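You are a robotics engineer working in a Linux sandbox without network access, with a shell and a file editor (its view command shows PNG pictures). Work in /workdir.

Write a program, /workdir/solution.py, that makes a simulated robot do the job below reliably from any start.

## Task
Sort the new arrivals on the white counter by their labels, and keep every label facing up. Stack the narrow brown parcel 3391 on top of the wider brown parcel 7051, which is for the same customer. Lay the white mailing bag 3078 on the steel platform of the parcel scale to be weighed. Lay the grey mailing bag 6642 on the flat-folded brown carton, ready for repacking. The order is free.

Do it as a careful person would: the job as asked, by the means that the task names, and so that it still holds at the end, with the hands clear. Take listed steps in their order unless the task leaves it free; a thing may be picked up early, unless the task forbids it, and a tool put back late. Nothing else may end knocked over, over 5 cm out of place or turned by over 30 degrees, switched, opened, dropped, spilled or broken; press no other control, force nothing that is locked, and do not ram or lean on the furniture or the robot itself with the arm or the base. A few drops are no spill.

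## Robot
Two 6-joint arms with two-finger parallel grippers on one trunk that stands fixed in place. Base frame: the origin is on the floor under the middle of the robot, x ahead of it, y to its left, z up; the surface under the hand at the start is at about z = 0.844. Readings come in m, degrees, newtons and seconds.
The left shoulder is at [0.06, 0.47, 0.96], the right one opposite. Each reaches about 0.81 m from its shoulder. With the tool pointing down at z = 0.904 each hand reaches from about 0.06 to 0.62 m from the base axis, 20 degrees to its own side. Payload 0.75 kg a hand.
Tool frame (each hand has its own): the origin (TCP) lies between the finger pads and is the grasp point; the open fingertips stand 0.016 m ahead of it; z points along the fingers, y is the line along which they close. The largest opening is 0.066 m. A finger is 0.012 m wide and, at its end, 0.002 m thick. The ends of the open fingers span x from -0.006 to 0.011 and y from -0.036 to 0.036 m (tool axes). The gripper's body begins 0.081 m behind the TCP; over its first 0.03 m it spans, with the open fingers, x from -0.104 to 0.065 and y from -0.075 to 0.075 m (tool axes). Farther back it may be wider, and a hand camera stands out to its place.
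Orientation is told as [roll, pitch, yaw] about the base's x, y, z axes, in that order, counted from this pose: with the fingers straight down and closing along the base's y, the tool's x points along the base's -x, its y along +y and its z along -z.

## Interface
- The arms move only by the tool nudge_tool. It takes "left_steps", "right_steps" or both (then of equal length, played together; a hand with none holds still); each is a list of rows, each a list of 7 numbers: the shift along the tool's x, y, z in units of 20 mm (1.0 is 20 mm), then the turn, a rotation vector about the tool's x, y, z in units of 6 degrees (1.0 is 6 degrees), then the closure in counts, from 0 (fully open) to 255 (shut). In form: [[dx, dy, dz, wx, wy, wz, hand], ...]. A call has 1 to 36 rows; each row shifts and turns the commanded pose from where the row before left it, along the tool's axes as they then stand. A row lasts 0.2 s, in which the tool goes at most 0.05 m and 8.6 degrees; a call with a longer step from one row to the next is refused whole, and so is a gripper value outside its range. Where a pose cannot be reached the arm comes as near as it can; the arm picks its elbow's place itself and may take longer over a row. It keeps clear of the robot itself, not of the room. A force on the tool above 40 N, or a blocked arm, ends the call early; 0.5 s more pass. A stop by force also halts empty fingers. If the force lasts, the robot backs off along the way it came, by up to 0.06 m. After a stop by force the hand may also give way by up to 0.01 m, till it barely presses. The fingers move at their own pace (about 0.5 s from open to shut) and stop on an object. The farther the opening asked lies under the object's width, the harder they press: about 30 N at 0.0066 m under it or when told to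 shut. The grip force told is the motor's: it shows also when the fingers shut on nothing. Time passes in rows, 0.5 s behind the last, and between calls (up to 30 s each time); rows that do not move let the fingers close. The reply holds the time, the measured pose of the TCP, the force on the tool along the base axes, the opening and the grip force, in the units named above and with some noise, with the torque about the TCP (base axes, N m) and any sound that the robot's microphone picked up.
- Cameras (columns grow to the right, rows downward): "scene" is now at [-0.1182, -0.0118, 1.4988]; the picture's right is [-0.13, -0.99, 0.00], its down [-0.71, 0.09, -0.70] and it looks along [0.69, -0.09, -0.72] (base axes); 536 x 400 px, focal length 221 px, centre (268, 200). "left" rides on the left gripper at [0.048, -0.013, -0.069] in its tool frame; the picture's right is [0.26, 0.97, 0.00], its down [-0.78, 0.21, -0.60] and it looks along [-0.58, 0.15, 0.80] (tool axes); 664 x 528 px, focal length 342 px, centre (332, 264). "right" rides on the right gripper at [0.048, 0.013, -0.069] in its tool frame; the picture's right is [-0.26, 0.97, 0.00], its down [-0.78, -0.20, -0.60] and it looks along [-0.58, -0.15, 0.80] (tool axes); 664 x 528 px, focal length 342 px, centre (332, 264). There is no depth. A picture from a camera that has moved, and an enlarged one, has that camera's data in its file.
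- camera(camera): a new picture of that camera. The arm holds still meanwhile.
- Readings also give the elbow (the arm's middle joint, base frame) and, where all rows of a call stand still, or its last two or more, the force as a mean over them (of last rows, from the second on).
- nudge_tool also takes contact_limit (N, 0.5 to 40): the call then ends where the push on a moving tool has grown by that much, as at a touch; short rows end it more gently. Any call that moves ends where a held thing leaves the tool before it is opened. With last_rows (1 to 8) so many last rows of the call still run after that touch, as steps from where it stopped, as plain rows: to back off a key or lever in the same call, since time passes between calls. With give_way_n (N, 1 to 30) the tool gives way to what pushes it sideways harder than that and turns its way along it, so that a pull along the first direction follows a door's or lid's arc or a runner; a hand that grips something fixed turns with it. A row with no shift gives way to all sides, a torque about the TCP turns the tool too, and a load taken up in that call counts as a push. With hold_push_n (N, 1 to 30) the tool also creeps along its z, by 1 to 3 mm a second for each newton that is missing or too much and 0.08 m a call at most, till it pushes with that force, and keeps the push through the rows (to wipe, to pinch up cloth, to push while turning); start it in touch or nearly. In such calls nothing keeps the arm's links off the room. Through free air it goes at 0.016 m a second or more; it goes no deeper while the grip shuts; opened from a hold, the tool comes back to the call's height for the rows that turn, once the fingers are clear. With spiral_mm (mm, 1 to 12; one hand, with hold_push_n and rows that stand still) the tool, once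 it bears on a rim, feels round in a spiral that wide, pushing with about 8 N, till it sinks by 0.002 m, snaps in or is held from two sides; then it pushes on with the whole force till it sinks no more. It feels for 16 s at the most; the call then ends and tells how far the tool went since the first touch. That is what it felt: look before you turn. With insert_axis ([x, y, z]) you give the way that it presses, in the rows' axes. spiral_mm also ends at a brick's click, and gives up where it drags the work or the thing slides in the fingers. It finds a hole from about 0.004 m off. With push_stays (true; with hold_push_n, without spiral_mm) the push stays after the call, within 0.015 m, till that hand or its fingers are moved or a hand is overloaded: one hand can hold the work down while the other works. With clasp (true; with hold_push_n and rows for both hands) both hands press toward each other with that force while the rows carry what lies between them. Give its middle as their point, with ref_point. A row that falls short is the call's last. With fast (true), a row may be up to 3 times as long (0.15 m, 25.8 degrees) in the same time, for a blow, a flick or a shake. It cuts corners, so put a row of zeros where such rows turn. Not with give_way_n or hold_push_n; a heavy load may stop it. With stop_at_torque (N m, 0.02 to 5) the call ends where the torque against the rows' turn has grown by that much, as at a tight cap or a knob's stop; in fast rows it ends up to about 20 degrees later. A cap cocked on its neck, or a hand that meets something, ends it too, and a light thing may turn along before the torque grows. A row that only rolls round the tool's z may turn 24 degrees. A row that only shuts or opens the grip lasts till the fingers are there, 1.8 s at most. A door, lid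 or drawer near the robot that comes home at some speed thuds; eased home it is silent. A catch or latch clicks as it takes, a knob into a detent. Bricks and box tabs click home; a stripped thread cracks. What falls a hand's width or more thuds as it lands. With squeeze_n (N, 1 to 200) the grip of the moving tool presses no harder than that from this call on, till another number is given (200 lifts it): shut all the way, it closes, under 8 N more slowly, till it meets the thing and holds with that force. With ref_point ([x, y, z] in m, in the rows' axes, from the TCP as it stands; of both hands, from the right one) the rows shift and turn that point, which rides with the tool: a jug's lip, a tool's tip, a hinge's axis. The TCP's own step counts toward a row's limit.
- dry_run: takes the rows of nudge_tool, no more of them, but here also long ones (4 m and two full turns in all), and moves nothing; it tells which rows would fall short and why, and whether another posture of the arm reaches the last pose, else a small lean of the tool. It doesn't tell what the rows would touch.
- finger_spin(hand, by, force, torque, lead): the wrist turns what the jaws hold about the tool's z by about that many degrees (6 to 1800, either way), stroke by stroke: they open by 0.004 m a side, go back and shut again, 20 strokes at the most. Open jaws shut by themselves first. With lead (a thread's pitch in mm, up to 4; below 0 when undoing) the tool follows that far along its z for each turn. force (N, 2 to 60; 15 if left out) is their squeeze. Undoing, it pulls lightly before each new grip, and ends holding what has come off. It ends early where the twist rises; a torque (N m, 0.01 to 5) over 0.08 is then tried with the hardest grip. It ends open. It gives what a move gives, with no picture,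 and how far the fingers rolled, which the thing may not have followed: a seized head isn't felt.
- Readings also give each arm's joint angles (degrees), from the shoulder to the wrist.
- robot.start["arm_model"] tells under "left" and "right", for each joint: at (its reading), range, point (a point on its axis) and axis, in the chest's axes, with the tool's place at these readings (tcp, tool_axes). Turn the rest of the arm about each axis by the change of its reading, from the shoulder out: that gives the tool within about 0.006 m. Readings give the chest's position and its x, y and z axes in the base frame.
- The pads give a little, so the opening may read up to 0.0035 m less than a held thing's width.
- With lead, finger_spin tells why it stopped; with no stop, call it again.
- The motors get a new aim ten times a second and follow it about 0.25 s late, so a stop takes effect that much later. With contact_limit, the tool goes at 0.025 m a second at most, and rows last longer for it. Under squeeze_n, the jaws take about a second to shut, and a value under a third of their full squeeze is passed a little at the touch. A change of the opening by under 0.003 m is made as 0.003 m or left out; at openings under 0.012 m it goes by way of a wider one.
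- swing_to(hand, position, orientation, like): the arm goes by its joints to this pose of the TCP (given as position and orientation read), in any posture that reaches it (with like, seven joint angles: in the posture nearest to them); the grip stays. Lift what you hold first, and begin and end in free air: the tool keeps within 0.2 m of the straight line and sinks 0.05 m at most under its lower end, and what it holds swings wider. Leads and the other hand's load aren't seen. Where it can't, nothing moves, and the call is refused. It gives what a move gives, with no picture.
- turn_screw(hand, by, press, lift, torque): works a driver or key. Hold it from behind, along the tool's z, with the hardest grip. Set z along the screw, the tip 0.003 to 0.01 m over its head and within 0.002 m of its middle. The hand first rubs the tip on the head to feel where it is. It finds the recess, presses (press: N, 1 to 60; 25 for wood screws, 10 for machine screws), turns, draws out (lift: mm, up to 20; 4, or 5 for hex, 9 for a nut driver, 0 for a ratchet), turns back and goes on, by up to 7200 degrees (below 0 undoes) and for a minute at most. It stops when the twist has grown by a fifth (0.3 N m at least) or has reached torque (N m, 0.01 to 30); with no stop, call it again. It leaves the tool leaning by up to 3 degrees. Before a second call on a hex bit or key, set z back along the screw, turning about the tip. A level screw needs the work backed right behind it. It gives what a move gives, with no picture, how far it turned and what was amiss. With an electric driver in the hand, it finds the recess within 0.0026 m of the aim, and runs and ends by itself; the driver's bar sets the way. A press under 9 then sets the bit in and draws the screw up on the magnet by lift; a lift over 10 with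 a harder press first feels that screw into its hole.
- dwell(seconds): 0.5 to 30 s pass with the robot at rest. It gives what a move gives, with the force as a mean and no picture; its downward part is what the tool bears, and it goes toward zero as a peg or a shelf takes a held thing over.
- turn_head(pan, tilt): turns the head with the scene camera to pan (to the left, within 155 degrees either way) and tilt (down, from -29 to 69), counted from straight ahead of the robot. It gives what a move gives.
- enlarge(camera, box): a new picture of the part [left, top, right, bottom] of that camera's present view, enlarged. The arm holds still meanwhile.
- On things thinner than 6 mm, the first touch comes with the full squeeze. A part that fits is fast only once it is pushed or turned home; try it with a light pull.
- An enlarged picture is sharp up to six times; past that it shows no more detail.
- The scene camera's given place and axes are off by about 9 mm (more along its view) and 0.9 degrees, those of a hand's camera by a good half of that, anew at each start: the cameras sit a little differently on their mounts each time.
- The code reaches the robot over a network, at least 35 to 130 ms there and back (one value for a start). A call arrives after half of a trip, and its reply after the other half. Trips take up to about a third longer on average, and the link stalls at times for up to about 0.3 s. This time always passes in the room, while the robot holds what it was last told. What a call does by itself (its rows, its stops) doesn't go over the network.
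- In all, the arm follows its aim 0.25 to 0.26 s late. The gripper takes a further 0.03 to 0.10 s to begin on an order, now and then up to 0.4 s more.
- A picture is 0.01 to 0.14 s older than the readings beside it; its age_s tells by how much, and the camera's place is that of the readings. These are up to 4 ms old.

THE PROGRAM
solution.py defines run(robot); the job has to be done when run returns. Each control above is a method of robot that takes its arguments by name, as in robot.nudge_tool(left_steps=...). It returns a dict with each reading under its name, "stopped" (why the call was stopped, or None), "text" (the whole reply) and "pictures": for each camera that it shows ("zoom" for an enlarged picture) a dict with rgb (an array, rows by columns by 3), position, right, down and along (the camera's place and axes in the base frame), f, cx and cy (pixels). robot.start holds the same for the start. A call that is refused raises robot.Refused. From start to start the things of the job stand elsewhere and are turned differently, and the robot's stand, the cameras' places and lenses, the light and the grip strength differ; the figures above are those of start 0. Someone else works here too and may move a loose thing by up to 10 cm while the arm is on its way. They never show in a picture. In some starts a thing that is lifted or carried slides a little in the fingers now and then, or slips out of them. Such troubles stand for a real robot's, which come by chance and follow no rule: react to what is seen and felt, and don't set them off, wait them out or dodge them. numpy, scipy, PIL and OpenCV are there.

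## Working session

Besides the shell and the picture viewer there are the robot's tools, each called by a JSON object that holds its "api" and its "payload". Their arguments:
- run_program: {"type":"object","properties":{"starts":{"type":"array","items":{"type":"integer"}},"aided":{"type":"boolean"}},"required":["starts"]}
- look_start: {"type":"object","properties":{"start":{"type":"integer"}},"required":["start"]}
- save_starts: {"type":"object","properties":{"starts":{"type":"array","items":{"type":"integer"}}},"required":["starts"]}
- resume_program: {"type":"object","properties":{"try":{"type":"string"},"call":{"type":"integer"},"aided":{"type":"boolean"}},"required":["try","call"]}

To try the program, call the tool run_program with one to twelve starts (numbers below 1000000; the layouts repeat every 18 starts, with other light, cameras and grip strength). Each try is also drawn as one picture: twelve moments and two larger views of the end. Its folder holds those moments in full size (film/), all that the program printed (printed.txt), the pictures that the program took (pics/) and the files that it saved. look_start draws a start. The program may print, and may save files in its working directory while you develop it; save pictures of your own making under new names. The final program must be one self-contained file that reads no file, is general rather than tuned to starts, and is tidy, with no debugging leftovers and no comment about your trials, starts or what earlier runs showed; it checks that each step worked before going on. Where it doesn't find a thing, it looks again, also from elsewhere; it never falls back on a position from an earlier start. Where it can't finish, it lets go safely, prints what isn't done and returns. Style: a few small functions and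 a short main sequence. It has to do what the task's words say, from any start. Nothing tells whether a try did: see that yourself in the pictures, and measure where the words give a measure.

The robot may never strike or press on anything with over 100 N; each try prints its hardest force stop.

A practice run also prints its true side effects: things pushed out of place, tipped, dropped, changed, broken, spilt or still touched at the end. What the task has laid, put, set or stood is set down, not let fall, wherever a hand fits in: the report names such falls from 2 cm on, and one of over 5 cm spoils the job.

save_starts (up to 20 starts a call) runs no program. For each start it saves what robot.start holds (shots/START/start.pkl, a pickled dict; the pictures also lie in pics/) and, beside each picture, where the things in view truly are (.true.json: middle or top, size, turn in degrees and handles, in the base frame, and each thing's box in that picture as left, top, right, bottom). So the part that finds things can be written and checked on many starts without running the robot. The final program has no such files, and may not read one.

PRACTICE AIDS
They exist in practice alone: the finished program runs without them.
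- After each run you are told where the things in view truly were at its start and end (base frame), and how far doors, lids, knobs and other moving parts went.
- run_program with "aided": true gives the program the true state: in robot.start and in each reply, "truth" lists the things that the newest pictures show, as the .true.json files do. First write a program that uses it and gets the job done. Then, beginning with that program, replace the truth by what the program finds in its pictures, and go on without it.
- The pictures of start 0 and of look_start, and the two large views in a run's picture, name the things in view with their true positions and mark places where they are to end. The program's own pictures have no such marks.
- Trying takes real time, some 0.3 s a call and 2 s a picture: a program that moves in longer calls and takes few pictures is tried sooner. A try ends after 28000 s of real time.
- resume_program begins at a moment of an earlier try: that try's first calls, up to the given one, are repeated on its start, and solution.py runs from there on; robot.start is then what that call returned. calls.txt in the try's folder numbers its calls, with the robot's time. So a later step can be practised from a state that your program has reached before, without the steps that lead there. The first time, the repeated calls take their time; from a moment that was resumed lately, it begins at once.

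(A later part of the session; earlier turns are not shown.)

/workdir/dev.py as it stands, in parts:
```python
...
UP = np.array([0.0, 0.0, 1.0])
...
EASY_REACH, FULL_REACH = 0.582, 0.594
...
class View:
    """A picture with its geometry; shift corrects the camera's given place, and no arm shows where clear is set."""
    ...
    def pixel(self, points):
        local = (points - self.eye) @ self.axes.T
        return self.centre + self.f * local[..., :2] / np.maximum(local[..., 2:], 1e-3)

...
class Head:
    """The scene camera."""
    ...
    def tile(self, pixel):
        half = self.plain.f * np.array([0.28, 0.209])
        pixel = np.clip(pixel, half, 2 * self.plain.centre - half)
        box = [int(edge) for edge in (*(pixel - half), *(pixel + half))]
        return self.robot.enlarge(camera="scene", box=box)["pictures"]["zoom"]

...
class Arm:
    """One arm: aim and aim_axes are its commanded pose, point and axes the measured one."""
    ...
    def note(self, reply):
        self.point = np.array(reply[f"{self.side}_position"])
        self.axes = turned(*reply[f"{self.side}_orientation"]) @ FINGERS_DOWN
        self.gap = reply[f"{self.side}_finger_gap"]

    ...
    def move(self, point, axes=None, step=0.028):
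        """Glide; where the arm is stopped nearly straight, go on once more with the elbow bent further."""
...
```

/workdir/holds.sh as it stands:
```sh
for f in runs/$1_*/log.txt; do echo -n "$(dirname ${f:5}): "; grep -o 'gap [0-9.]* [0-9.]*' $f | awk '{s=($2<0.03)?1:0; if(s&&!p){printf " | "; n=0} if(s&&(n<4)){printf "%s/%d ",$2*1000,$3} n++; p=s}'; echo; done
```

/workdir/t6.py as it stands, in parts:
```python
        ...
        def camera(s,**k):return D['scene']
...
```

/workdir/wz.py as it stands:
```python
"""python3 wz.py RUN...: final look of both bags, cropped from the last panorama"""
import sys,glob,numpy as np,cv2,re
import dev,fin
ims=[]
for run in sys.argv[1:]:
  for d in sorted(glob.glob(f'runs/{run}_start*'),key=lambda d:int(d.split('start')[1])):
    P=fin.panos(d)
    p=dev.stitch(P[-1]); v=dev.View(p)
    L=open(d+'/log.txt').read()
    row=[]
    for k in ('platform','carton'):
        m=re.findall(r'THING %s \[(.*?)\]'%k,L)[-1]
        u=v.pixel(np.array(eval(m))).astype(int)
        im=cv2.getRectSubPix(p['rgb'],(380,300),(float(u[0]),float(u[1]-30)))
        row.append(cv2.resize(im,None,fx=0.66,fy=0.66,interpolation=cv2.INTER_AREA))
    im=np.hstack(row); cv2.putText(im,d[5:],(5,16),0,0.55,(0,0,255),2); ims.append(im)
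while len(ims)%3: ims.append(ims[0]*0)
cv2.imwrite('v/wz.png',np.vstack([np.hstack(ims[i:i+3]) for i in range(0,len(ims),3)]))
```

{"api": "run_program", "payload": {"starts": [63001,63002,63003,63005,63006,63007,63009,63010,63012,63013,63015,63017]}}

```text
start 63001: the program ran to its end; ended at 59 s after 42 calls; force stops 0; side effects: none; picture: runs/046_start63001/film.png
truly, at the start (base frame, m): parcel middle [0.466, 0.11, 0.881], turned -46.0 degrees; parcel middle [0.679, 0.057, 0.891], turned -68.0 degrees; mailing bag middle [0.624, 0.298, 0.854]; scale platform top [0.399, 0.33, 0.888], turned -90.0 degrees; mailing bag middle [0.638, -0.232, 0.855]; flat-folded carton middle [0.396, -0.331, 0.847], turned -77.0 degrees; scale tare key middle [0.254, 0.25, 0.877], slid to -0.0 (shut 0.0, open 0.002); parcel scale middle [0.37, 0.33, 0.866], turned -90.0 degrees; scale power switch middle [0.255, 0.415, 0.879], turned to 12.0 degrees (shut -12.0, open 12.0)
truly, at the end (base frame, m): parcel middle [0.466, 0.11, 0.881], turned -46.0 degrees; parcel middle [0.679, 0.057, 0.891], turned -68.0 degrees; mailing bag middle [0.624, 0.298, 0.854]; scale platform top [0.399, 0.33, 0.888], turned -90.0 degrees; mailing bag middle [0.365, -0.323, 0.874]; flat-folded carton middle [0.396, -0.331, 0.847], turned -77.0 degrees; scale power switch middle [0.255, 0.415, 0.879], turned to 12.0 degrees (shut -12.0, open 12.0); parcel scale middle [0.37, 0.33, 0.866], turned -90.0 degrees; scale tare key middle [0.254, 0.25, 0.877], slid to -0.0 (shut 0.0, open 0.002)
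truly, parts that move: scale tare key slides from 0 (shut) to 2 (open) mm: -0 at the start, -0 to -0 on the way, -0 at the end; scale power switch turns from -12 (shut) to 12 (open) degrees: 12 at the start, 12 to 12 on the way, 12 at the end

start 63002: the program ran to its end; ended at 55 s after 42 calls; force stops 0; side effects: none; picture: runs/046_start63002/film.png
truly, at the start (base frame, m): parcel middle [0.309, -0.114, 0.881], turned 157.0 degrees; parcel middle [0.531, -0.09, 0.891], turned 164.0 degrees; mailing bag middle [0.624, 0.149, 0.854]; scale platform top [0.399, 0.18, 0.888], turned -90.0 degrees; mailing bag middle [0.638, -0.382, 0.855]; flat-folded carton middle [0.413, -0.419, 0.847], turned -85.0 degrees; scale tare key middle [0.254, 0.1, 0.877], slid to -0.0 (shut 0.0, open 0.002); parcel scale middle [0.37, 0.18, 0.866], turned -90.0 degrees; scale power switch middle [0.255, 0.265, 0.879], turned to 12.0 degrees (shut -12.0, open 12.0)
truly, at the end (base frame, m): parcel middle [0.309, -0.114, 0.881], turned 157.0 degrees; parcel middle [0.531, -0.09, 0.891], turned 164.0 degrees; mailing bag middle [0.624, 0.149, 0.854]; scale platform top [0.399, 0.18, 0.888], turned -90.0 degrees; mailing bag middle [0.447, -0.399, 0.889]; flat-folded carton middle [0.413, -0.419, 0.847], turned -85.0 degrees; scale power switch middle [0.255, 0.265, 0.879], turned to 12.0 degrees (shut -12.0, open 12.0); parcel scale middle [0.37, 0.18, 0.866], turned -90.0 degrees; scale tare key middle [0.254, 0.1, 0.877], slid to -0.0 (shut 0.0, open 0.002)
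truly, parts that move: scale tare key slides from 0 (shut) to 2 (open) mm: -0 at the start, -0 to -0 on the way, -0 at the end; scale power switch turns from -12 (shut) to 12 (open) degrees: 12 at the start, 12 to 12 on the way, 12 at the end

start 63003: the program ran to its end; ended at 56 s after 40 calls; force stops 0; side effects: none; picture: runs/046_start63003/film.png
truly, at the start (base frame, m): parcel middle [0.308, 0.119, 0.881], turned -46.0 degrees; parcel middle [0.656, 0.138, 0.891], turned 90.0 degrees; mailing bag middle [0.624, 0.348, 0.854]; scale platform top [0.399, 0.38, 0.888], turned -90.0 degrees; mailing bag middle [0.639, -0.184, 0.854]; flat-folded carton middle [0.421, -0.277, 0.847], turned 114.0 degrees; scale tare key middle [0.254, 0.3, 0.877], slid to -0.0 (shut 0.0, open 0.002); parcel scale middle [0.37, 0.38, 0.866], turned -90.0 degrees; scale power switch middle [0.255, 0.465, 0.879], turned to 12.0 degrees (shut -12.0, open 12.0)
truly, at the end (base frame, m): parcel middle [0.308, 0.119, 0.881], turned -46.0 degrees; parcel middle [0.656, 0.138, 0.891], turned 90.0 degrees; mailing bag middle [0.624, 0.348, 0.854]; scale platform top [0.399, 0.38, 0.888], turned -90.0 degrees; mailing bag middle [0.438, -0.269, 0.879]; flat-folded carton middle [0.421, -0.277, 0.847], turned 114.0 degrees; scale power switch middle [0.255, 0.465, 0.879], turned to 12.0 degrees (shut -12.0, open 12.0); parcel scale middle [0.37, 0.38, 0.866], turned -90.0 degrees; scale tare key middle [0.254, 0.3, 0.877], slid to -0.0 (shut 0.0, open 0.002)
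truly, parts that move: scale tare key slides from 0 (shut) to 2 (open) mm: -0 at the start, -0 to -0 on the way, -0 at the end; scale power switch turns from -12 (shut) to 12 (open) degrees: 12 at the start, 12 to 12 on the way, 12 at the end

start 63005: the program crashed; ended at 37 s after 31 calls; force stops 0; side effects: none; picture: runs/046_start63005/film.png
truly, at the start (base frame, m): parcel middle [0.369, 0.084, 0.881], turned 74.0 degrees; parcel middle [0.651, 0.141, 0.891], turned 88.0 degrees; mailing bag middle [0.674, 0.349, 0.854]; scale platform top [0.449, 0.38, 0.888], turned -90.0 degrees; mailing bag middle [0.688, -0.182, 0.855]; flat-folded carton middle [0.46, -0.226, 0.847], turned -86.0 degrees; scale tare key middle [0.304, 0.3, 0.877], slid to -0.0 (shut 0.0, open 0.002); parcel scale middle [0.42, 0.38, 0.866], turned -90.0 degrees; scale power switch middle [0.305, 0.465, 0.879], turned to 12.0 degrees (shut -12.0, open 12.0)
truly, at the end (base frame, m): parcel middle [0.369, 0.084, 0.881], turned 74.0 degrees; parcel middle [0.651, 0.141, 0.891], turned 88.0 degrees; mailing bag middle [0.674, 0.349, 0.854]; scale platform top [0.449, 0.38, 0.888], turned -90.0 degrees; mailing bag middle [0.638, -0.177, 0.881]; flat-folded carton middle [0.46, -0.226, 0.847], turned -86.0 degrees; scale power switch middle [0.305, 0.465, 0.879], turned to 12.0 degrees (shut -12.0, open 12.0); scale tare key middle [0.304, 0.3, 0.877], slid to -0.0 (shut 0.0, open 0.002); parcel scale middle [0.42, 0.38, 0.866], turned -90.0 degrees
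truly, parts that move: scale tare key slides from 0 (shut) to 2 (open) mm: -0 at the start, -0 to -0 on the way, -0 at the end; scale power switch turns from -12 (shut) to 12 (open) degrees: 12 at the start, 12 to 12 on the way, 12 at the end
Traceback (most recent call last):
  File "solution.py", line 777, in run
    work_on(arms,head,'grey',things,{},0)
    ~~~~~~~^^^^^^^^^^^^^^^^^^^^^^^^^^^^^^
  File "solution.py", line 718, in work_on
    move_bag(arms, head, name, thing, support, creased, earlier)
    ~~~~~~~~^^^^^^^^^^^^^^^^^^^^^^^^^^^^^^^^^^^^^^^^^^^^^^^^^^^^
  File "solution.py", line 676, in move_bag
    lay_bag(arm, head, bag, support, find_support)
    ~~~~~~~^^^^^^^^^^^^^^^^^^^^^^^^^^^^^^^^^^^^^^^
  File "solution.py", line 756, in lay_bag
    arm.move(target.point + offset + 0.085 * across + CARRY * UP, step=0.018)
    ~~~~~~~~^^^^^^^^^^^^^^^^^^^^^^^^^^^^^^^^^^^^^^^^^^^^^^^^^^^^^^^^^^^^^^^^^
  File "solution.py", line 409, in move
    self.glide(point, axes, step)
    ~~~~~~~~~~^^^^^^^^^^^^^^^^^^^
  File "solution.py", line 403, in glide
    self.play(rows)
    ~~~~~~~~~^^^^^^
  File "solution.py", line 381, in play
    raise (ForceStop if "force" in reply["stopped"] else Setback)(reply["stopped"])
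<run_path>.Setback: stopped in row 6 (right hand): the held thing left the tool; the commanded pose is now the measured one

start 63006: the program ran to its end; ended at 58 s after 45 calls; force stops 0; side effects: none; picture: runs/046_start63006/film.png
truly, at the start (base frame, m): parcel middle [0.393, 0.126, 0.881], turned 58.0 degrees; parcel middle [0.66, 0.112, 0.891], turned 47.0 degrees; mailing bag middle [0.624, 0.349, 0.854]; scale platform top [0.399, 0.38, 0.888], turned -90.0 degrees; mailing bag middle [0.638, -0.182, 0.855]; flat-folded carton middle [0.394, -0.308, 0.847], turned -90.0 degrees; scale tare key middle [0.254, 0.3, 0.877], slid to -0.0 (shut 0.0, open 0.002); parcel scale middle [0.37, 0.38, 0.866], turned -90.0 degrees; scale power switch middle [0.255, 0.465, 0.879], turned to 12.0 degrees (shut -12.0, open 12.0)
truly, at the end (base frame, m): parcel middle [0.393, 0.126, 0.881], turned 58.0 degrees; parcel middle [0.66, 0.112, 0.891], turned 47.0 degrees; mailing bag middle [0.624, 0.349, 0.854]; scale platform top [0.399, 0.38, 0.888], turned -90.0 degrees; mailing bag middle [0.325, -0.472, 0.873]; flat-folded carton middle [0.394, -0.308, 0.847], turned -90.0 degrees; scale power switch middle [0.255, 0.465, 0.879], turned to 12.0 degrees (shut -12.0, open 12.0); parcel scale middle [0.37, 0.38, 0.866], turned -90.0 degrees; scale tare key middle [0.254, 0.3, 0.877], slid to -0.0 (shut 0.0, open 0.002)
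truly, parts that move: scale tare key slides from 0 (shut) to 2 (open) mm: -0 at the start, -0 to -0 on the way, -0 at the end; scale power switch turns from -12 (shut) to 12 (open) degrees: 12 at the start, 12 to 12 on the way, 12 at the end

start 63007: the program ran to its end; ended at 56 s after 41 calls; force stops 0; side effects: none; picture: runs/046_start63007/film.png
truly, at the start (base frame, m): parcel middle [0.403, 0.067, 0.881], turned -96.0 degrees; parcel middle [0.655, 0.071, 0.891], turned 1.0 degrees; mailing bag middle [0.624, 0.298, 0.854]; scale platform top [0.399, 0.33, 0.888], turned -90.0 degrees; mailing bag middle [0.638, -0.232, 0.855]; flat-folded carton middle [0.392, -0.323, 0.847], turned -94.0 degrees; scale tare key middle [0.254, 0.25, 0.877], slid to -0.0 (shut 0.0, open 0.002); parcel scale middle [0.37, 0.33, 0.866], turned -90.0 degrees; scale power switch middle [0.255, 0.415, 0.879], turned to 12.0 degrees (shut -12.0, open 12.0)
truly, at the end (base frame, m): parcel middle [0.403, 0.067, 0.881], turned -96.0 degrees; parcel middle [0.655, 0.071, 0.891], turned 1.0 degrees; mailing bag middle [0.624, 0.298, 0.854]; scale platform top [0.399, 0.33, 0.888], turned -90.0 degrees; mailing bag middle [0.387, -0.311, 0.874]; flat-folded carton middle [0.392, -0.323, 0.847], turned -94.0 degrees; scale power switch middle [0.255, 0.415, 0.879], turned to 12.0 degrees (shut -12.0, open 12.0); parcel scale middle [0.37, 0.33, 0.866], turned -90.0 degrees; scale tare key middle [0.254, 0.25, 0.877], slid to -0.0 (shut 0.0, open 0.002)
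truly, parts that move: scale tare key slides from 0 (shut) to 2 (open) mm: -0 at the start, -0 to -0 on the way, -0 at the end; scale power switch turns from -12 (shut) to 12 (open) degrees: 12 at the start, 12 to 12 on the way, 12 at the end

start 63009: the program ran to its end; ended at 59 s after 43 calls; force stops 0; side effects: none; picture: runs/046_start63009/film.png
truly, at the start (base frame, m): parcel middle [0.395, 0.002, 0.881], turned -148.0 degrees; parcel middle [0.649, 0.04, 0.891], turned 95.0 degrees; mailing bag middle [0.624, 0.249, 0.854]; scale platform top [0.399, 0.28, 0.888], turned -90.0 degrees; mailing bag middle [0.638, -0.282, 0.855]; flat-folded carton middle [0.4, -0.317, 0.847], turned 93.0 degrees; scale tare key middle [0.254, 0.2, 0.877], slid to -0.0 (shut 0.0, open 0.002); parcel scale middle [0.37, 0.28, 0.866], turned -90.0 degrees; scale power switch middle [0.255, 0.365, 0.879], turned to 12.0 degrees (shut -12.0, open 12.0)
truly, at the end (base frame, m): parcel middle [0.395, 0.002, 0.881], turned -148.0 degrees; parcel middle [0.649, 0.04, 0.891], turned 95.0 degrees; mailing bag middle [0.624, 0.249, 0.854]; scale platform top [0.399, 0.28, 0.888], turned -90.0 degrees; mailing bag middle [0.403, -0.31, 0.875]; flat-folded carton middle [0.4, -0.317, 0.847], turned 93.0 degrees; scale power switch middle [0.255, 0.365, 0.879], turned to 12.0 degrees (shut -12.0, open 12.0); parcel scale middle [0.37, 0.28, 0.866], turned -90.0 degrees; scale tare key middle [0.254, 0.2, 0.877], slid to -0.0 (shut 0.0, open 0.002)
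truly, parts that move: scale tare key slides from 0 (shut) to 2 (open) mm: -0 at the start, -0 to -0 on the way, -0 at the end; scale power switch turns from -12 (shut) to 12 (open) degrees: 12 at the start, 12 to 12 on the way, 12 at the end

start 63010: the program ran to its end; ended at 57 s after 41 calls; force stops 0; side effects: none; picture: runs/046_start63010/film.png
truly, at the start (base frame, m): parcel middle [0.322, 0.017, 0.881], turned -62.0 degrees; parcel middle [0.623, 0.003, 0.891], turned 114.0 degrees; mailing bag middle [0.624, 0.248, 0.854]; scale platform top [0.399, 0.28, 0.888], turned -90.0 degrees; mailing bag middle [0.639, -0.285, 0.855]; flat-folded carton middle [0.427, -0.333, 0.847], turned -91.0 degrees; scale tare key middle [0.254, 0.2, 0.877], slid to -0.0 (shut 0.0, open 0.002); parcel scale middle [0.37, 0.28, 0.866], turned -90.0 degrees; scale power switch middle [0.255, 0.365, 0.879], turned to 12.0 degrees (shut -12.0, open 12.0)
truly, at the end (base frame, m): parcel middle [0.322, 0.017, 0.881], turned -62.0 degrees; parcel middle [0.623, 0.003, 0.891], turned 114.0 degrees; mailing bag middle [0.624, 0.248, 0.854]; scale platform top [0.399, 0.28, 0.888], turned -90.0 degrees; mailing bag middle [0.456, -0.31, 0.888]; flat-folded carton middle [0.427, -0.333, 0.847], turned -91.0 degrees; scale power switch middle [0.255, 0.365, 0.879], turned to 12.0 degrees (shut -12.0, open 12.0); parcel scale middle [0.37, 0.28, 0.866], turned -90.0 degrees; scale tare key middle [0.254, 0.2, 0.877], slid to -0.0 (shut 0.0, open 0.002)
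truly, parts that move: scale tare key slides from 0 (shut) to 2 (open) mm: -0 at the start, -0 to -0 on the way, -0 at the end; scale power switch turns from -12 (shut) to 12 (open) degrees: 12 at the start, 12 to 12 on the way, 12 at the end

start 63012: the program ran to its end; ended at 60 s after 41 calls; force stops 0; side effects: none; picture: runs/046_start63012/film.png
truly, at the start (base frame, m): parcel middle [0.321, 0.046, 0.881], turned 17.0 degrees; parcel middle [0.575, 0.01, 0.891], turned -125.0 degrees; mailing bag middle [0.624, 0.248, 0.854]; scale platform top [0.399, 0.28, 0.888], turned -90.0 degrees; mailing bag middle [0.638, -0.282, 0.855]; flat-folded carton middle [0.412, -0.315, 0.847], turned 95.0 degrees; scale tare key middle [0.254, 0.2, 0.877], slid to -0.0 (shut 0.0, open 0.002); parcel scale middle [0.37, 0.28, 0.866], turned -90.0 degrees; scale power switch middle [0.255, 0.365, 0.879], turned to 12.0 degrees (shut -12.0, open 12.0)
truly, at the end (base frame, m): parcel middle [0.321, 0.046, 0.881], turned 17.0 degrees; parcel middle [0.575, 0.01, 0.891], turned -125.0 degrees; mailing bag middle [0.624, 0.248, 0.854]; scale platform top [0.399, 0.28, 0.888], turned -90.0 degrees; mailing bag middle [0.473, -0.293, 0.886]; flat-folded carton middle [0.412, -0.315, 0.847], turned 95.0 degrees; scale power switch middle [0.255, 0.365, 0.879], turned to 12.0 degrees (shut -12.0, open 12.0); parcel scale middle [0.37, 0.28, 0.866], turned -90.0 degrees; scale tare key middle [0.254, 0.2, 0.877], slid to -0.0 (shut 0.0, open 0.002)
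truly, parts that move: scale tare key slides from 0 (shut) to 2 (open) mm: -0 at the start, -0 to -0 on the way, -0 at the end; scale power switch turns from -12 (shut) to 12 (open) degrees: 12 at the start, 12 to 12 on the way, 12 at the end

start 63013: the program ran to its end; ended at 58 s after 41 calls; force stops 0; side effects: none; picture: runs/046_start63013/film.png
truly, at the start (base frame, m): parcel middle [0.32, 0.077, 0.881], turned -59.0 degrees; parcel middle [0.563, 0.009, 0.891], turned -94.0 degrees; mailing bag middle [0.624, 0.248, 0.854]; scale platform top [0.399, 0.28, 0.888], turned -90.0 degrees; mailing bag middle [0.638, -0.283, 0.855]; flat-folded carton middle [0.417, -0.352, 0.847], turned -79.0 degrees; scale tare key middle [0.254, 0.2, 0.877], slid to -0.0 (shut 0.0, open 0.002); parcel scale middle [0.37, 0.28, 0.866], turned -90.0 degrees; scale power switch middle [0.255, 0.365, 0.879], turned to 12.0 degrees (shut -12.0, open 12.0)
truly, at the end (base frame, m): parcel middle [0.32, 0.077, 0.881], turned -59.0 degrees; parcel middle [0.563, 0.009, 0.891], turned -94.0 degrees; mailing bag middle [0.624, 0.248, 0.854]; scale platform top [0.399, 0.28, 0.888], turned -90.0 degrees; mailing bag middle [0.46, -0.331, 0.88]; flat-folded carton middle [0.417, -0.352, 0.847], turned -79.0 degrees; scale power switch middle [0.255, 0.365, 0.879], turned to 12.0 degrees (shut -12.0, open 12.0); parcel scale middle [0.37, 0.28, 0.866], turned -90.0 degrees; scale tare key middle [0.254, 0.2, 0.877], slid to -0.0 (shut 0.0, open 0.002)
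truly, parts that move: scale tare key slides from 0 (shut) to 2 (open) mm: -0 at the start, -0 to -0 on the way, -0 at the end; scale power switch turns from -12 (shut) to 12 (open) degrees: 12 at the start, 12 to 12 on the way, 12 at the end

start 63015: the program ran to its end; ended at 56 s after 43 calls; force stops 0; side effects: none; picture: runs/046_start63015/film.png
truly, at the start (base frame, m): parcel middle [0.398, 0.061, 0.881], turned -33.0 degrees; parcel middle [0.656, 0.034, 0.891], turned 74.0 degrees; mailing bag middle [0.624, 0.248, 0.854]; scale platform top [0.399, 0.28, 0.888], turned -90.0 degrees; mailing bag middle [0.638, -0.282, 0.855]; flat-folded carton middle [0.407, -0.285, 0.847], turned -84.0 degrees; scale tare key middle [0.254, 0.2, 0.877], slid to -0.0 (shut 0.0, open 0.002); parcel scale middle [0.37, 0.28, 0.866], turned -90.0 degrees; scale power switch middle [0.255, 0.365, 0.879], turned to 12.0 degrees (shut -12.0, open 12.0)
truly, at the end (base frame, m): parcel middle [0.398, 0.061, 0.881], turned -33.0 degrees; parcel middle [0.656, 0.034, 0.891], turned 74.0 degrees; mailing bag middle [0.624, 0.248, 0.854]; scale platform top [0.399, 0.28, 0.888], turned -90.0 degrees; mailing bag middle [0.412, -0.284, 0.881]; flat-folded carton middle [0.407, -0.285, 0.847], turned -84.0 degrees; scale power switch middle [0.255, 0.365, 0.879], turned to 12.0 degrees (shut -12.0, open 12.0); parcel scale middle [0.37, 0.28, 0.866], turned -90.0 degrees; scale tare key middle [0.254, 0.2, 0.877], slid to -0.0 (shut 0.0, open 0.002)
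truly, parts that move: scale tare key slides from 0 (shut) to 2 (open) mm: -0 at the start, -0 to -0 on the way, -0 at the end; scale power switch turns from -12 (shut) to 12 (open) degrees: 12 at the start, 12 to 12 on the way, 12 at the end

start 63017: the program ran to its end; ended at 59 s after 41 calls; force stops 0; side effects: none; picture: runs/046_start63017/film.png
truly, at the start (base frame, m): parcel middle [0.409, -0.015, 0.881], turned -24.0 degrees; parcel middle [0.63, 0.013, 0.891], turned 10.0 degrees; mailing bag middle [0.674, 0.248, 0.854]; scale platform top [0.449, 0.28, 0.888], turned -90.0 degrees; mailing bag middle [0.689, -0.283, 0.855]; flat-folded carton middle [0.467, -0.418, 0.847], turned -95.0 degrees; scale tare key middle [0.304, 0.2, 0.877], slid to -0.0 (shut 0.0, open 0.002); parcel scale middle [0.42, 0.28, 0.866], turned -90.0 degrees; scale power switch middle [0.305, 0.365, 0.879], turned to 12.0 degrees (shut -12.0, open 12.0)
truly, at the end (base frame, m): parcel middle [0.409, -0.015, 0.881], turned -24.0 degrees; parcel middle [0.63, 0.013, 0.891], turned 10.0 degrees; mailing bag middle [0.674, 0.248, 0.854]; scale platform top [0.449, 0.28, 0.888], turned -90.0 degrees; mailing bag middle [0.549, -0.412, 0.879]; flat-folded carton middle [0.467, -0.418, 0.847], turned -95.0 degrees; scale power switch middle [0.305, 0.365, 0.879], turned to 12.0 degrees (shut -12.0, open 12.0); parcel scale middle [0.42, 0.28, 0.866], turned -90.0 degrees; scale tare key middle [0.304, 0.2, 0.877], slid to -0.0 (shut 0.0, open 0.002)
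truly, parts that move: scale tare key slides from 0 (shut) to 2 (open) mm: -0 at the start, -0 to -0 on the way, -0 at the end; scale power switch turns from -12 (shut) to 12 (open) degrees: 12 at the start, 12 to 12 on the way, 12 at the end
```

```bash
cd /workdir && python3 - <<'E'
import glob,cv2,numpy as np,os
ims=[]
for d in sorted(glob.glob('runs/046_start*')):
    if not os.path.exists(d+'/g0.png'): continue
    im=cv2.imread(d+'/g0.png'); cv2.putText(im,d[5:],(5,16),0,0.55,(0,0,255),2); ims.append(im)
while len(ims)%4: ims.append(ims[0]*0)
cv2.imwrite('v/g.png',np.vstack([np.hstack(ims[i:i+4]) for i in range(0,len(ims),4)]))
E
bash holds.sh 046
```

```text
046_start63001:  | 12.7/33 11.2/29 11.2/28 10.7/26 
046_start63002:  | 21.1/25 3/11 3/11 3/11 
046_start63003:  | 20.6/20 11.6/22 11.6/22 11.6/22 
046_start63005:  | 1/22 1/22 0/13 
046_start63006:  | 24.6/23 12.3/24 12/22 10.5/19 
046_start63007:  | 12.3/27 11/23 11/22 11/23 
046_start63009:  | 12.6/24 3.6/25 3/25 3/25 
046_start63010:  | 8/6 1/21 0.7/21 0.7/20 
046_start63012:  | 1.4/9 1.2/8 1.2/8 1.2/8 
046_start63013:  | 2.6/5 2.6/5 2.3/5 2.3/5 
046_start63015:  | 17.9/28 12.9/28 12.5/28 12.5/29 
046_start63017:  | 5.7/4 0.5/30 0.5/30 0.5/30 
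```

View /workdir/v/g.png

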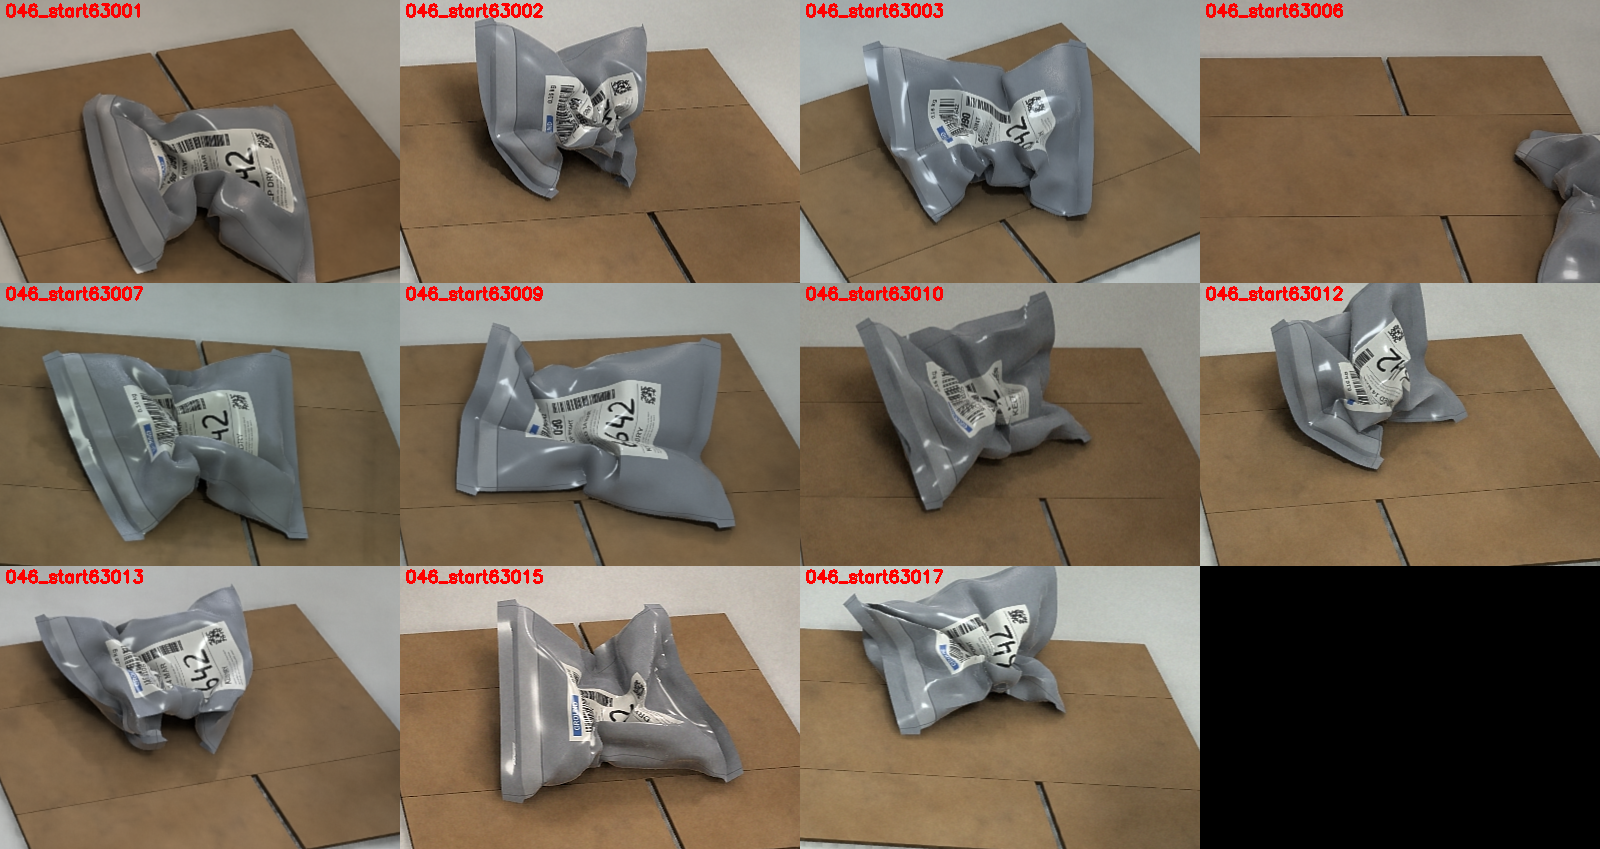

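```bash
cd /workdir && python3 wz.py 039 040; grep -v ' F \[' runs/046_start63006/log.txt | tail -20; grep ' F \[' runs/046_start63006/log.txt | tail -22 | cut -c1-200
```

```text
  patch [0.4182, 0.1337, 0.87] 1243 0.3688 0.8297 0.0037
find_box 0.36 0.85 [0.3952, -0.3247, 0.85, 0.0, 0.0, -89.5893] 0.9603
THING narrow [0.3929, 0.1103, 0.918] 148.1768
THING wide [0.6578, 0.0963, 0.938] 137.326
THING white [0.614, 0.327, 0.87] 90.0
THING platform [0.3965, 0.3641, 0.888] 89.8044
THING grey [0.637, -0.196, 0.87] 90.0
THING carton [0.3952, -0.3247, 0.85] -89.5893
pinch 90.0 (np.float64(0.45), np.float64(89.99999999999999), 27)
look [1.9425, -1.3805, 2.1702]
glance [-0.0021, -0.0, 0.0023]
  patch [0.6378, -0.1825, 0.87] 1904 0.8229 0.6501 -0.0718
  patch [0.7584, 0.0594, 0.87] 1224 0.0169 0.8588 0.0805
bag [0.637, -0.196, 0.87] glance [0.637, -0.186, 0.87] 90.0
look [2.4466, -1.03, 2.2065]
  patch [0.4674, 0.4415, 0.87] 1602 0.8828 1.0206 0.0588
  patch [0.6319, -0.1913, 0.87] 1569 0.6199 0.6526 -0.0724
  patch [0.6197, 0.454, 0.87] 1310 1.0 1.0116 -0.0149
  patch [0.4418, 0.611, 0.87] 1056 1.0 1.017 0.0631
bag [0.637, -0.196, 0.87] hand [0.6324, -0.1909, 0.87] 90.0
  r 21.9 aim [0.5881, -0.2066, 0.955] err [1.1, 0.2, -20.8] [0.2, 2.0, 0.1] F [30.4, 9.3, 0.6] gap 0.066 0.0 q [18, 48, 0, 43, 27, 83, -74]  
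  r 23.1 aim [0.5974, -0.2036, 0.92] err [-1.1, -0.7, 3.4] [0.5, 0.6, 0.0] F [-17.7, -7.1, -0.3] gap 0.066 0.1 q [18, 49, 0, 43, 27, 80, -75]  
  r 24.8 aim [0.5984, -0.2033, 0.87] err [0.7, 0.1, 6.0] [0.6, 0.0, 0.1] F [4.4, 1.3, 5.8] gap 0.066 0.1 q [18, 51, 0, 48, 27, 73, -79]  
  r 25.7 aim [0.5984, -0.2033, 0.866] err [1.1, 0.3, 5.0] [0.7, 0.0, 0.2] F [5.1, 2.2, 5.4] gap 0.066 0.1 q [18, 51, 0, 49, 28, 73, -79]  
  r 26.4 aim [0.5984, -0.2033, 0.862] err [0.8, 0.9, 6.3] [0.7, 0.1, 0.0] F [-2.7, -1.8, 5.2] gap 0.066 0.0 q [18, 52, 0, 49, 28, 73, -79]  
  r 27.2 aim [0.5984, -0.2033, 0.858] err [2.1, 1.6, 9.8] [0.9, -0.2, 0.0] F [4.1, -0.2, 7.1] gap 0.066 0.2 q [18, 52, 0, 49, 28, 72, -79]  
  r 27.9 aim [0.5984, -0.2033, 0.854] err [1.7, 2.0, 10.2] [1.1, -0.1, 0.1] F [4.2, 1.0, 6.5] gap 0.066 0.0 q [18, 52, 0, 49, 28, 72, -79]  
  r 28.7 aim [0.5984, -0.2033, 0.85] err [1.4, 1.9, 8.7] [1.0, -0.2, 0.0] F [4.7, 0.5, 6.7] gap 0.066 0.0 q [18, 52, 0, 50, 28, 71, -80]  
  r 29.4 aim [0.5984, -0.2033, 0.846] err [1.7, 2.9, 11.9] [1.2, -0.4, 0.1] F [-4.8, -3.6, 7.5] gap 0.066 0.0 q [18, 52, 0, 50, 28, 71, -80]  
  r 30.2 aim [0.5984, -0.2033, 0.842] err [3.0, 3.5, 15.6] [1.4, -0.7, 0.0] F [-1.4, -1.8, 11.1] gap 0.066 0.1 q [18, 52, 0, 50, 28, 70, -80]  
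  r 31.0 aim [0.5984, -0.2033, 0.838] err [4.1, 4.4, 19.0] [1.7, -1.2, 0.1] F [12.4, 1.4, 14.6] gap 0.066 0.1 q [18, 52, 0, 50, 29, 70, -81]  
  r 33.1 aim [0.5984, -0.2033, 0.838] err [3.8, 5.7, 19.2] [2.4, -1.1, -0.7] F [19.9, 3.2, 15.7] gap 0.0246 23.7 q [18, 52, 0, 51, 30, 69, -80]  
  r 37.1 aim [0.5604, -0.2157, 1.03] err [2.4, 0.6, -25.9] [0.0, 2.7, 0.6] F [1.2, 1.7, -9.6] gap 0.0123 24.2 q [18, 40, 0, 44, 26, 90, -71]  
  r 39.4 aim [0.4503, -0.3196, 1.02] err [2.1, 0.6, -10.9] [0.6, 1.9, 0.5] F [18.4, 4.0, 1.2] gap 0.012 22.9 q [8, 10, 0, 92, 28, 78, -88]  
  r 40.8 aim [0.4403, -0.3196, 0.98] err [1.4, -1.1, -8.3] [0.6, 1.7, 0.1] F [16.7, 2.3, 0.0] gap 0.0105 19.5 q [8, 9, 0, 100, 29, 71, -91]  
  r 43.1 aim [0.3573, -0.3196, 0.928] err [0.5, -0.9, -4.9] [0.6, 1.6, 0.1] F [15.8, 1.6, -2.9] gap 0.0042 3.7 q [10, 6, 0, 116, 32, 70, -92]  
  r 44.5 aim [0.3833, -0.3196, 0.89] err [-3.6, 1.4, 5.0] [1.1, 0.5, 0.4] F [-11.8, -1.3, 2.6] gap 0.0045 4.3 q [9, 12, 0, 114, 33, 66, -95]  
  r 46.0 aim [0.3833, -0.3196, 0.89] err [-2.1, 1.7, 4.6] [1.2, 0.1, 0.3] F [-5.3, -1.0, 3.8] gap 0.066 0.0 q [9, 12, 0, 114, 33, 66, -95]  
  r 47.6 aim [0.3833, -0.3196, 1.01] err [-1.5, -1.1, -11.5] [0.5, 1.9, 0.3] F [0.5, 1.0, -9.2] gap 0.066 0.3 q [9, 4, 0, 102, 29, 84, -84]  
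  r 51.6 aim [0.27, -0.47, 1.12] err [2.3, -1.1, -7.4] [1.6, 1.3, 0.7] F [2.7, 1.0, -8.6] gap 0.066 0.1 q [-2, -26, 0, 105, 2, 102, -2]  
  r 55.8 aim [0.3, -0.5247, 1.12] err [-1.7, -1.2, -3.2] [1.2, 0.3, -0.3] F [-8.0, 8.5, -8.5] gap 0.066 0.0 q [-40, -9, 0, 101, 38, 116, -121]  
  r 58.1 aim [0.3952, -0.5447, 0.91] err [-3.5, 1.8, -0.9] [1.1, 0.5, 0.2] F [-11.2, 5.3, 2.6] gap 0.066 0.0 q [-34, 21, 0, 106, 39, 87, -138]  
```

View /workdir/v/wz.png

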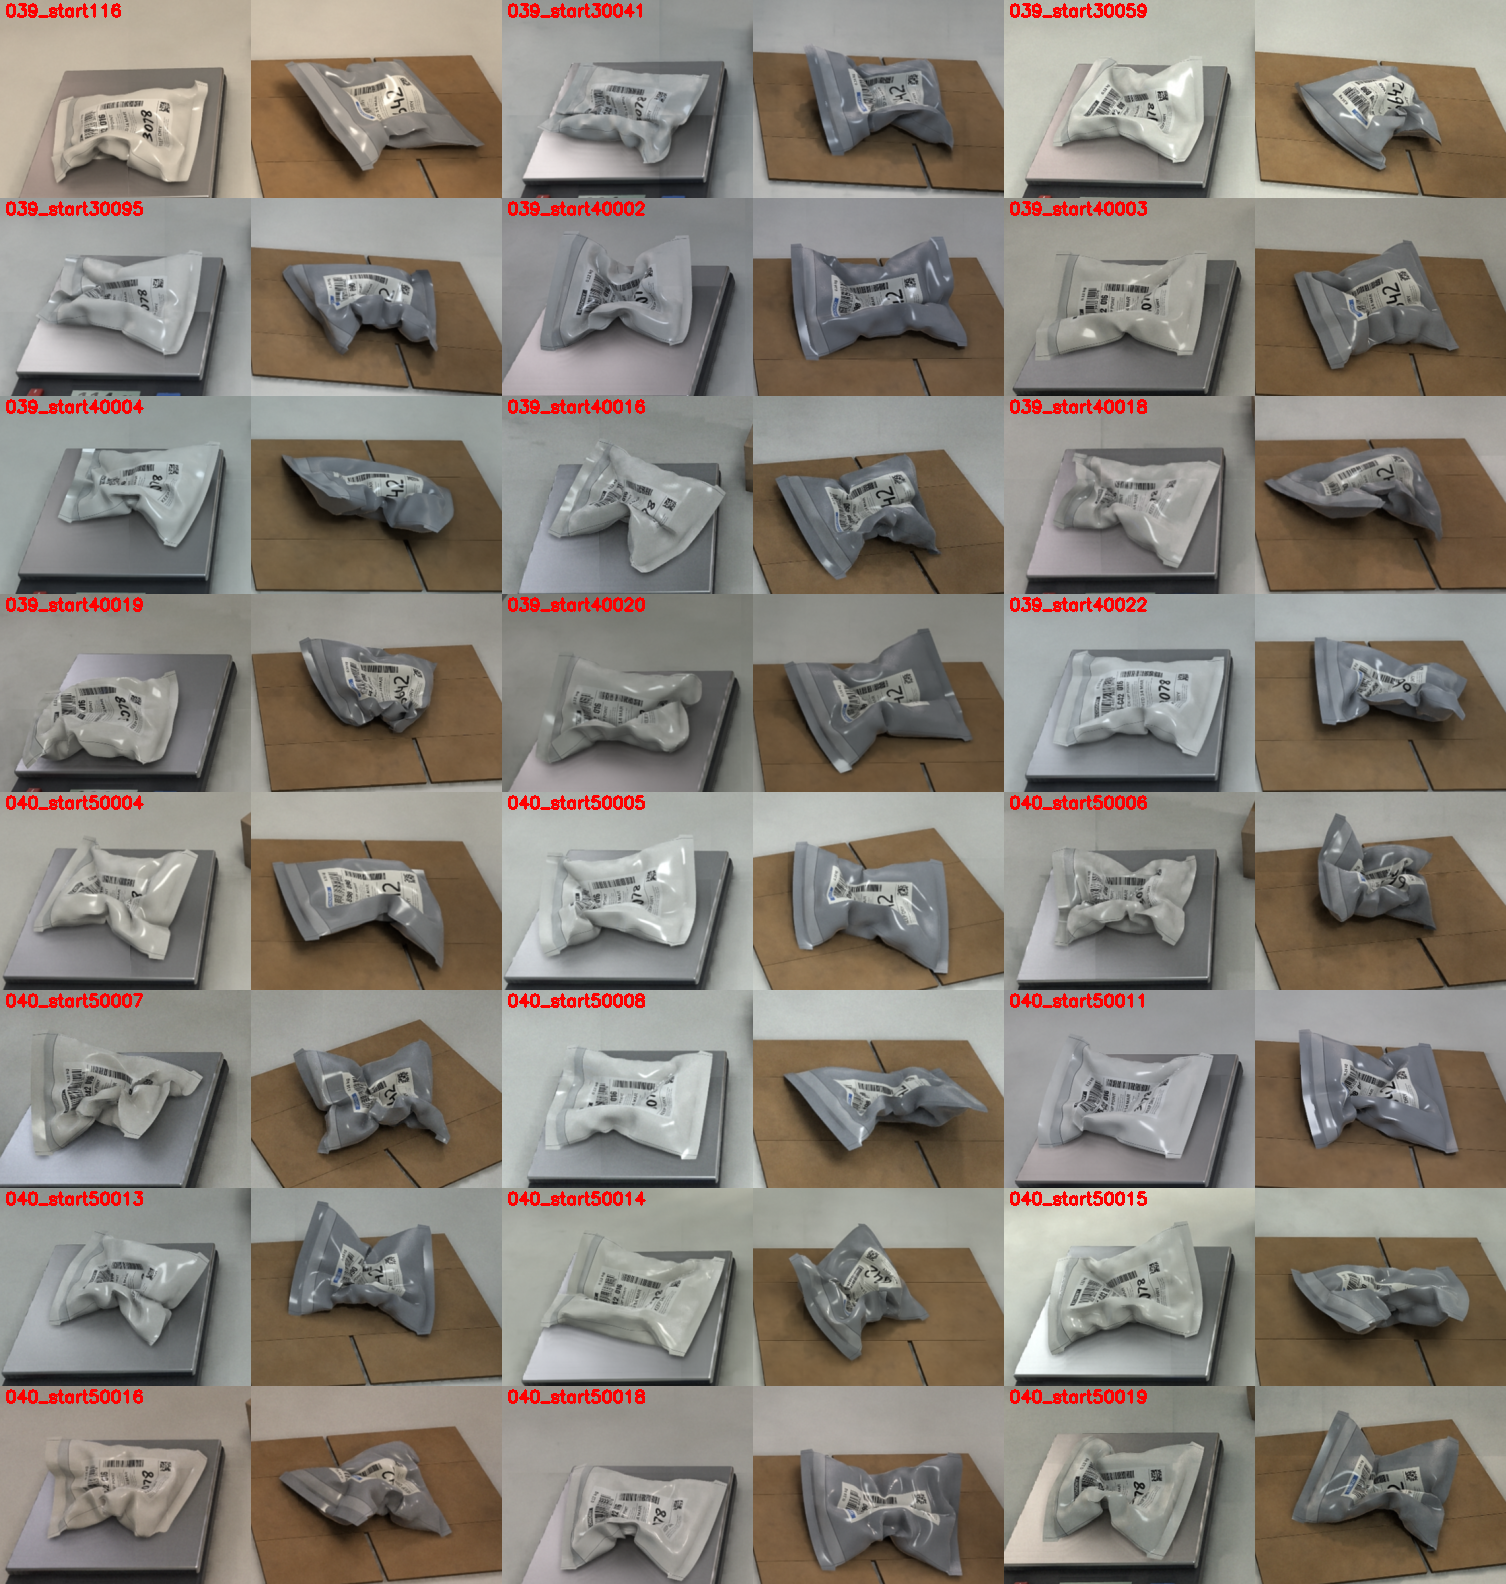

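View /workdir/runs/046_start63006/film.png

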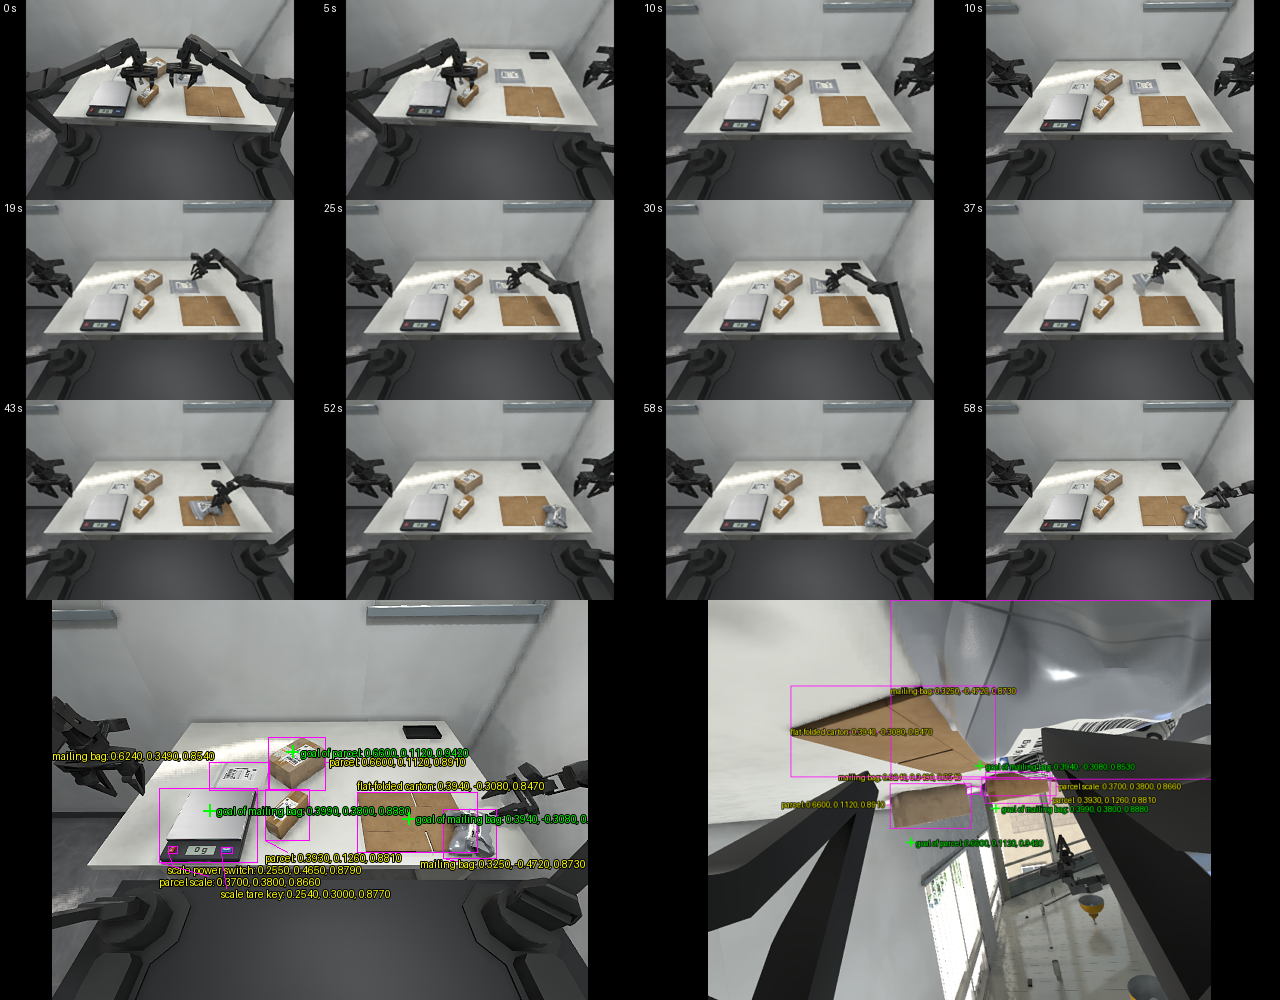

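```bash
cd /workdir && ls runs/046_start63006/ runs/046_start63006/film runs/046_start63006/pics; tail -22 runs/046_start63006/calls.txt | cut -c1-150
```

```text
runs/046_start63006/:
calls.txt
film
film.png
g0.png
log.txt
pics
printed.txt
side.png
solution.py

runs/046_start63006/film:
00_0s.png
01_5s.png
02_10s.png
03_10s.png
04_19s.png
05_25s.png
06_30s.png
07_37s.png
08_43s.png
09_52s.png
10_58s.png
11_58s.png

runs/046_start63006/pics:
000_left.json
000_left.png
000_right.json
000_right.png
000_scene.json
000_scene.png
002_right.json
002_right.png
004_right.json
004_right.png
006_right.json
006_right.png
012_scene.json
012_scene.png
013_zoom.json
013_zoom.png
014_zoom.json
014_zoom.png
015_zoom.json
015_zoom.png
016_zoom.json
016_zoom.png
017_zoom.json
017_zoom.png
018_zoom.json
018_zoom.png
021_right.json
021_right.png
023_zoom.json
023_zoom.png
024_right.json
024_right.png
050_zoom.json
050_zoom.png
054_right.json
054_right.png
24 24.8 s nudge_tool
25 25.7 s nudge_tool
26 26.4 s nudge_tool
27 27.2 s nudge_tool
28 27.9 s nudge_tool
29 28.7 s nudge_tool
30 29.4 s nudge_tool
31 30.2 s nudge_tool
32 31.0 s nudge_tool
33 33.1 s nudge_tool
34 37.1 s nudge_tool
35 39.4 s nudge_tool
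36 40.8 s nudge_tool
37 43.1 s nudge_tool
38 44.5 s nudge_tool
39 46.0 s nudge_tool
40 47.6 s nudge_tool
41 51.6 s nudge_tool
42 51.6 s enlarge
43 55.8 s nudge_tool
44 58.1 s nudge_tool
45 58.2 s camera
```

```bash
cd /workdir && cat > r4.py <<'E'

def run(robot):
    a=Arm.__new__(Arm); a.robot,a.side,a.reach,a.closure,a.taken_at=robot,'right',EASY_REACH,0,None
    a.note(robot.start); a.aim=np.array([0.3833,-0.3196,0.89]); a.aim_axes=Rotation.from_rotvec([-1.2,-0.1,-0.3],degrees=True).as_matrix()@a.axes
    head=Head(robot); head.plain=View(robot.camera(camera='scene')['pictures']['scene'])
    ims=[]
    def snap():
        t=head.tile(head.plain.pixel(np.array([0.38,-0.33,0.92])))['rgb']
        h=robot.camera(camera='right')['pictures']['right']['rgb']
        ims.append(np.vstack([cv2.resize(t,(400,300)),cv2.resize(h,(400,318))]))
    snap()
    for k in range(3):
        a.move(a.aim+0.04*UP); snap()
    cv2.imwrite('seq.png',np.hstack(ims)[...,::-1])
E
cat dev.py r4.py > solution.py
```

```text
(no output)
```

{"api": "resume_program", "payload": {"try": "046_start63006", "call": 39}}

```text
start 63006: the program ran to its end; ended at 49 s after 12 calls; force stops 0; side effects: none; picture: runs/047_start63006/film.png
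truly, at the start (base frame, m): parcel middle [0.393, 0.126, 0.881], turned 58.0 degrees; parcel middle [0.66, 0.112, 0.891], turned 47.0 degrees; mailing bag middle [0.624, 0.349, 0.854]; scale platform top [0.399, 0.38, 0.888], turned -90.0 degrees; mailing bag middle [0.638, -0.182, 0.855]; flat-folded carton middle [0.394, -0.308, 0.847], turned -90.0 degrees; scale tare key middle [0.254, 0.3, 0.877], slid to -0.0 (shut 0.0, open 0.002); parcel scale middle [0.37, 0.38, 0.866], turned -90.0 degrees; scale power switch middle [0.255, 0.465, 0.879], turned to 12.0 degrees (shut -12.0, open 12.0)
truly, at the end (base frame, m): parcel middle [0.393, 0.126, 0.881], turned 58.0 degrees; parcel middle [0.66, 0.112, 0.891], turned 47.0 degrees; mailing bag middle [0.624, 0.349, 0.854]; scale platform top [0.399, 0.38, 0.888], turned -90.0 degrees; mailing bag middle [0.44, -0.325, 0.874]; flat-folded carton middle [0.394, -0.308, 0.847], turned -90.0 degrees; scale power switch middle [0.255, 0.465, 0.879], turned to 12.0 degrees (shut -12.0, open 12.0); parcel scale middle [0.37, 0.38, 0.866], turned -90.0 degrees; scale tare key middle [0.254, 0.3, 0.877], slid to -0.0 (shut 0.0, open 0.002)
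truly, parts that move: scale tare key slides from 0 (shut) to 2 (open) mm: -0 at the start, -0 to -0 on the way, -0 at the end; scale power switch turns from -12 (shut) to 12 (open) degrees: 12 at the start, 12 to 12 on the way, 12 at the end
```

View /workdir/runs/047_start63006/seq.png

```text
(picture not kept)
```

```bash
cd /workdir && sed -i 's/a.move(a.aim+0.04\*UP); snap()/a.move(a.aim+([-0.03*a.aim_axes[:,2],-0.03*a.aim_axes[:,2],0.07*UP][k]),step=0.015); snap()/' r4.py && tail -5 r4.py && cat dev.py r4.py > solution.py
```

```text
        ims.append(np.vstack([cv2.resize(t,(400,300)),cv2.resize(h,(400,318))]))
    snap()
    for k in range(3):
        a.move(a.aim+([-0.03*a.aim_axes[:,2],-0.03*a.aim_axes[:,2],0.07*UP][k]),step=0.015); snap()
    cv2.imwrite('seq.png',np.hstack(ims)[...,::-1])
```

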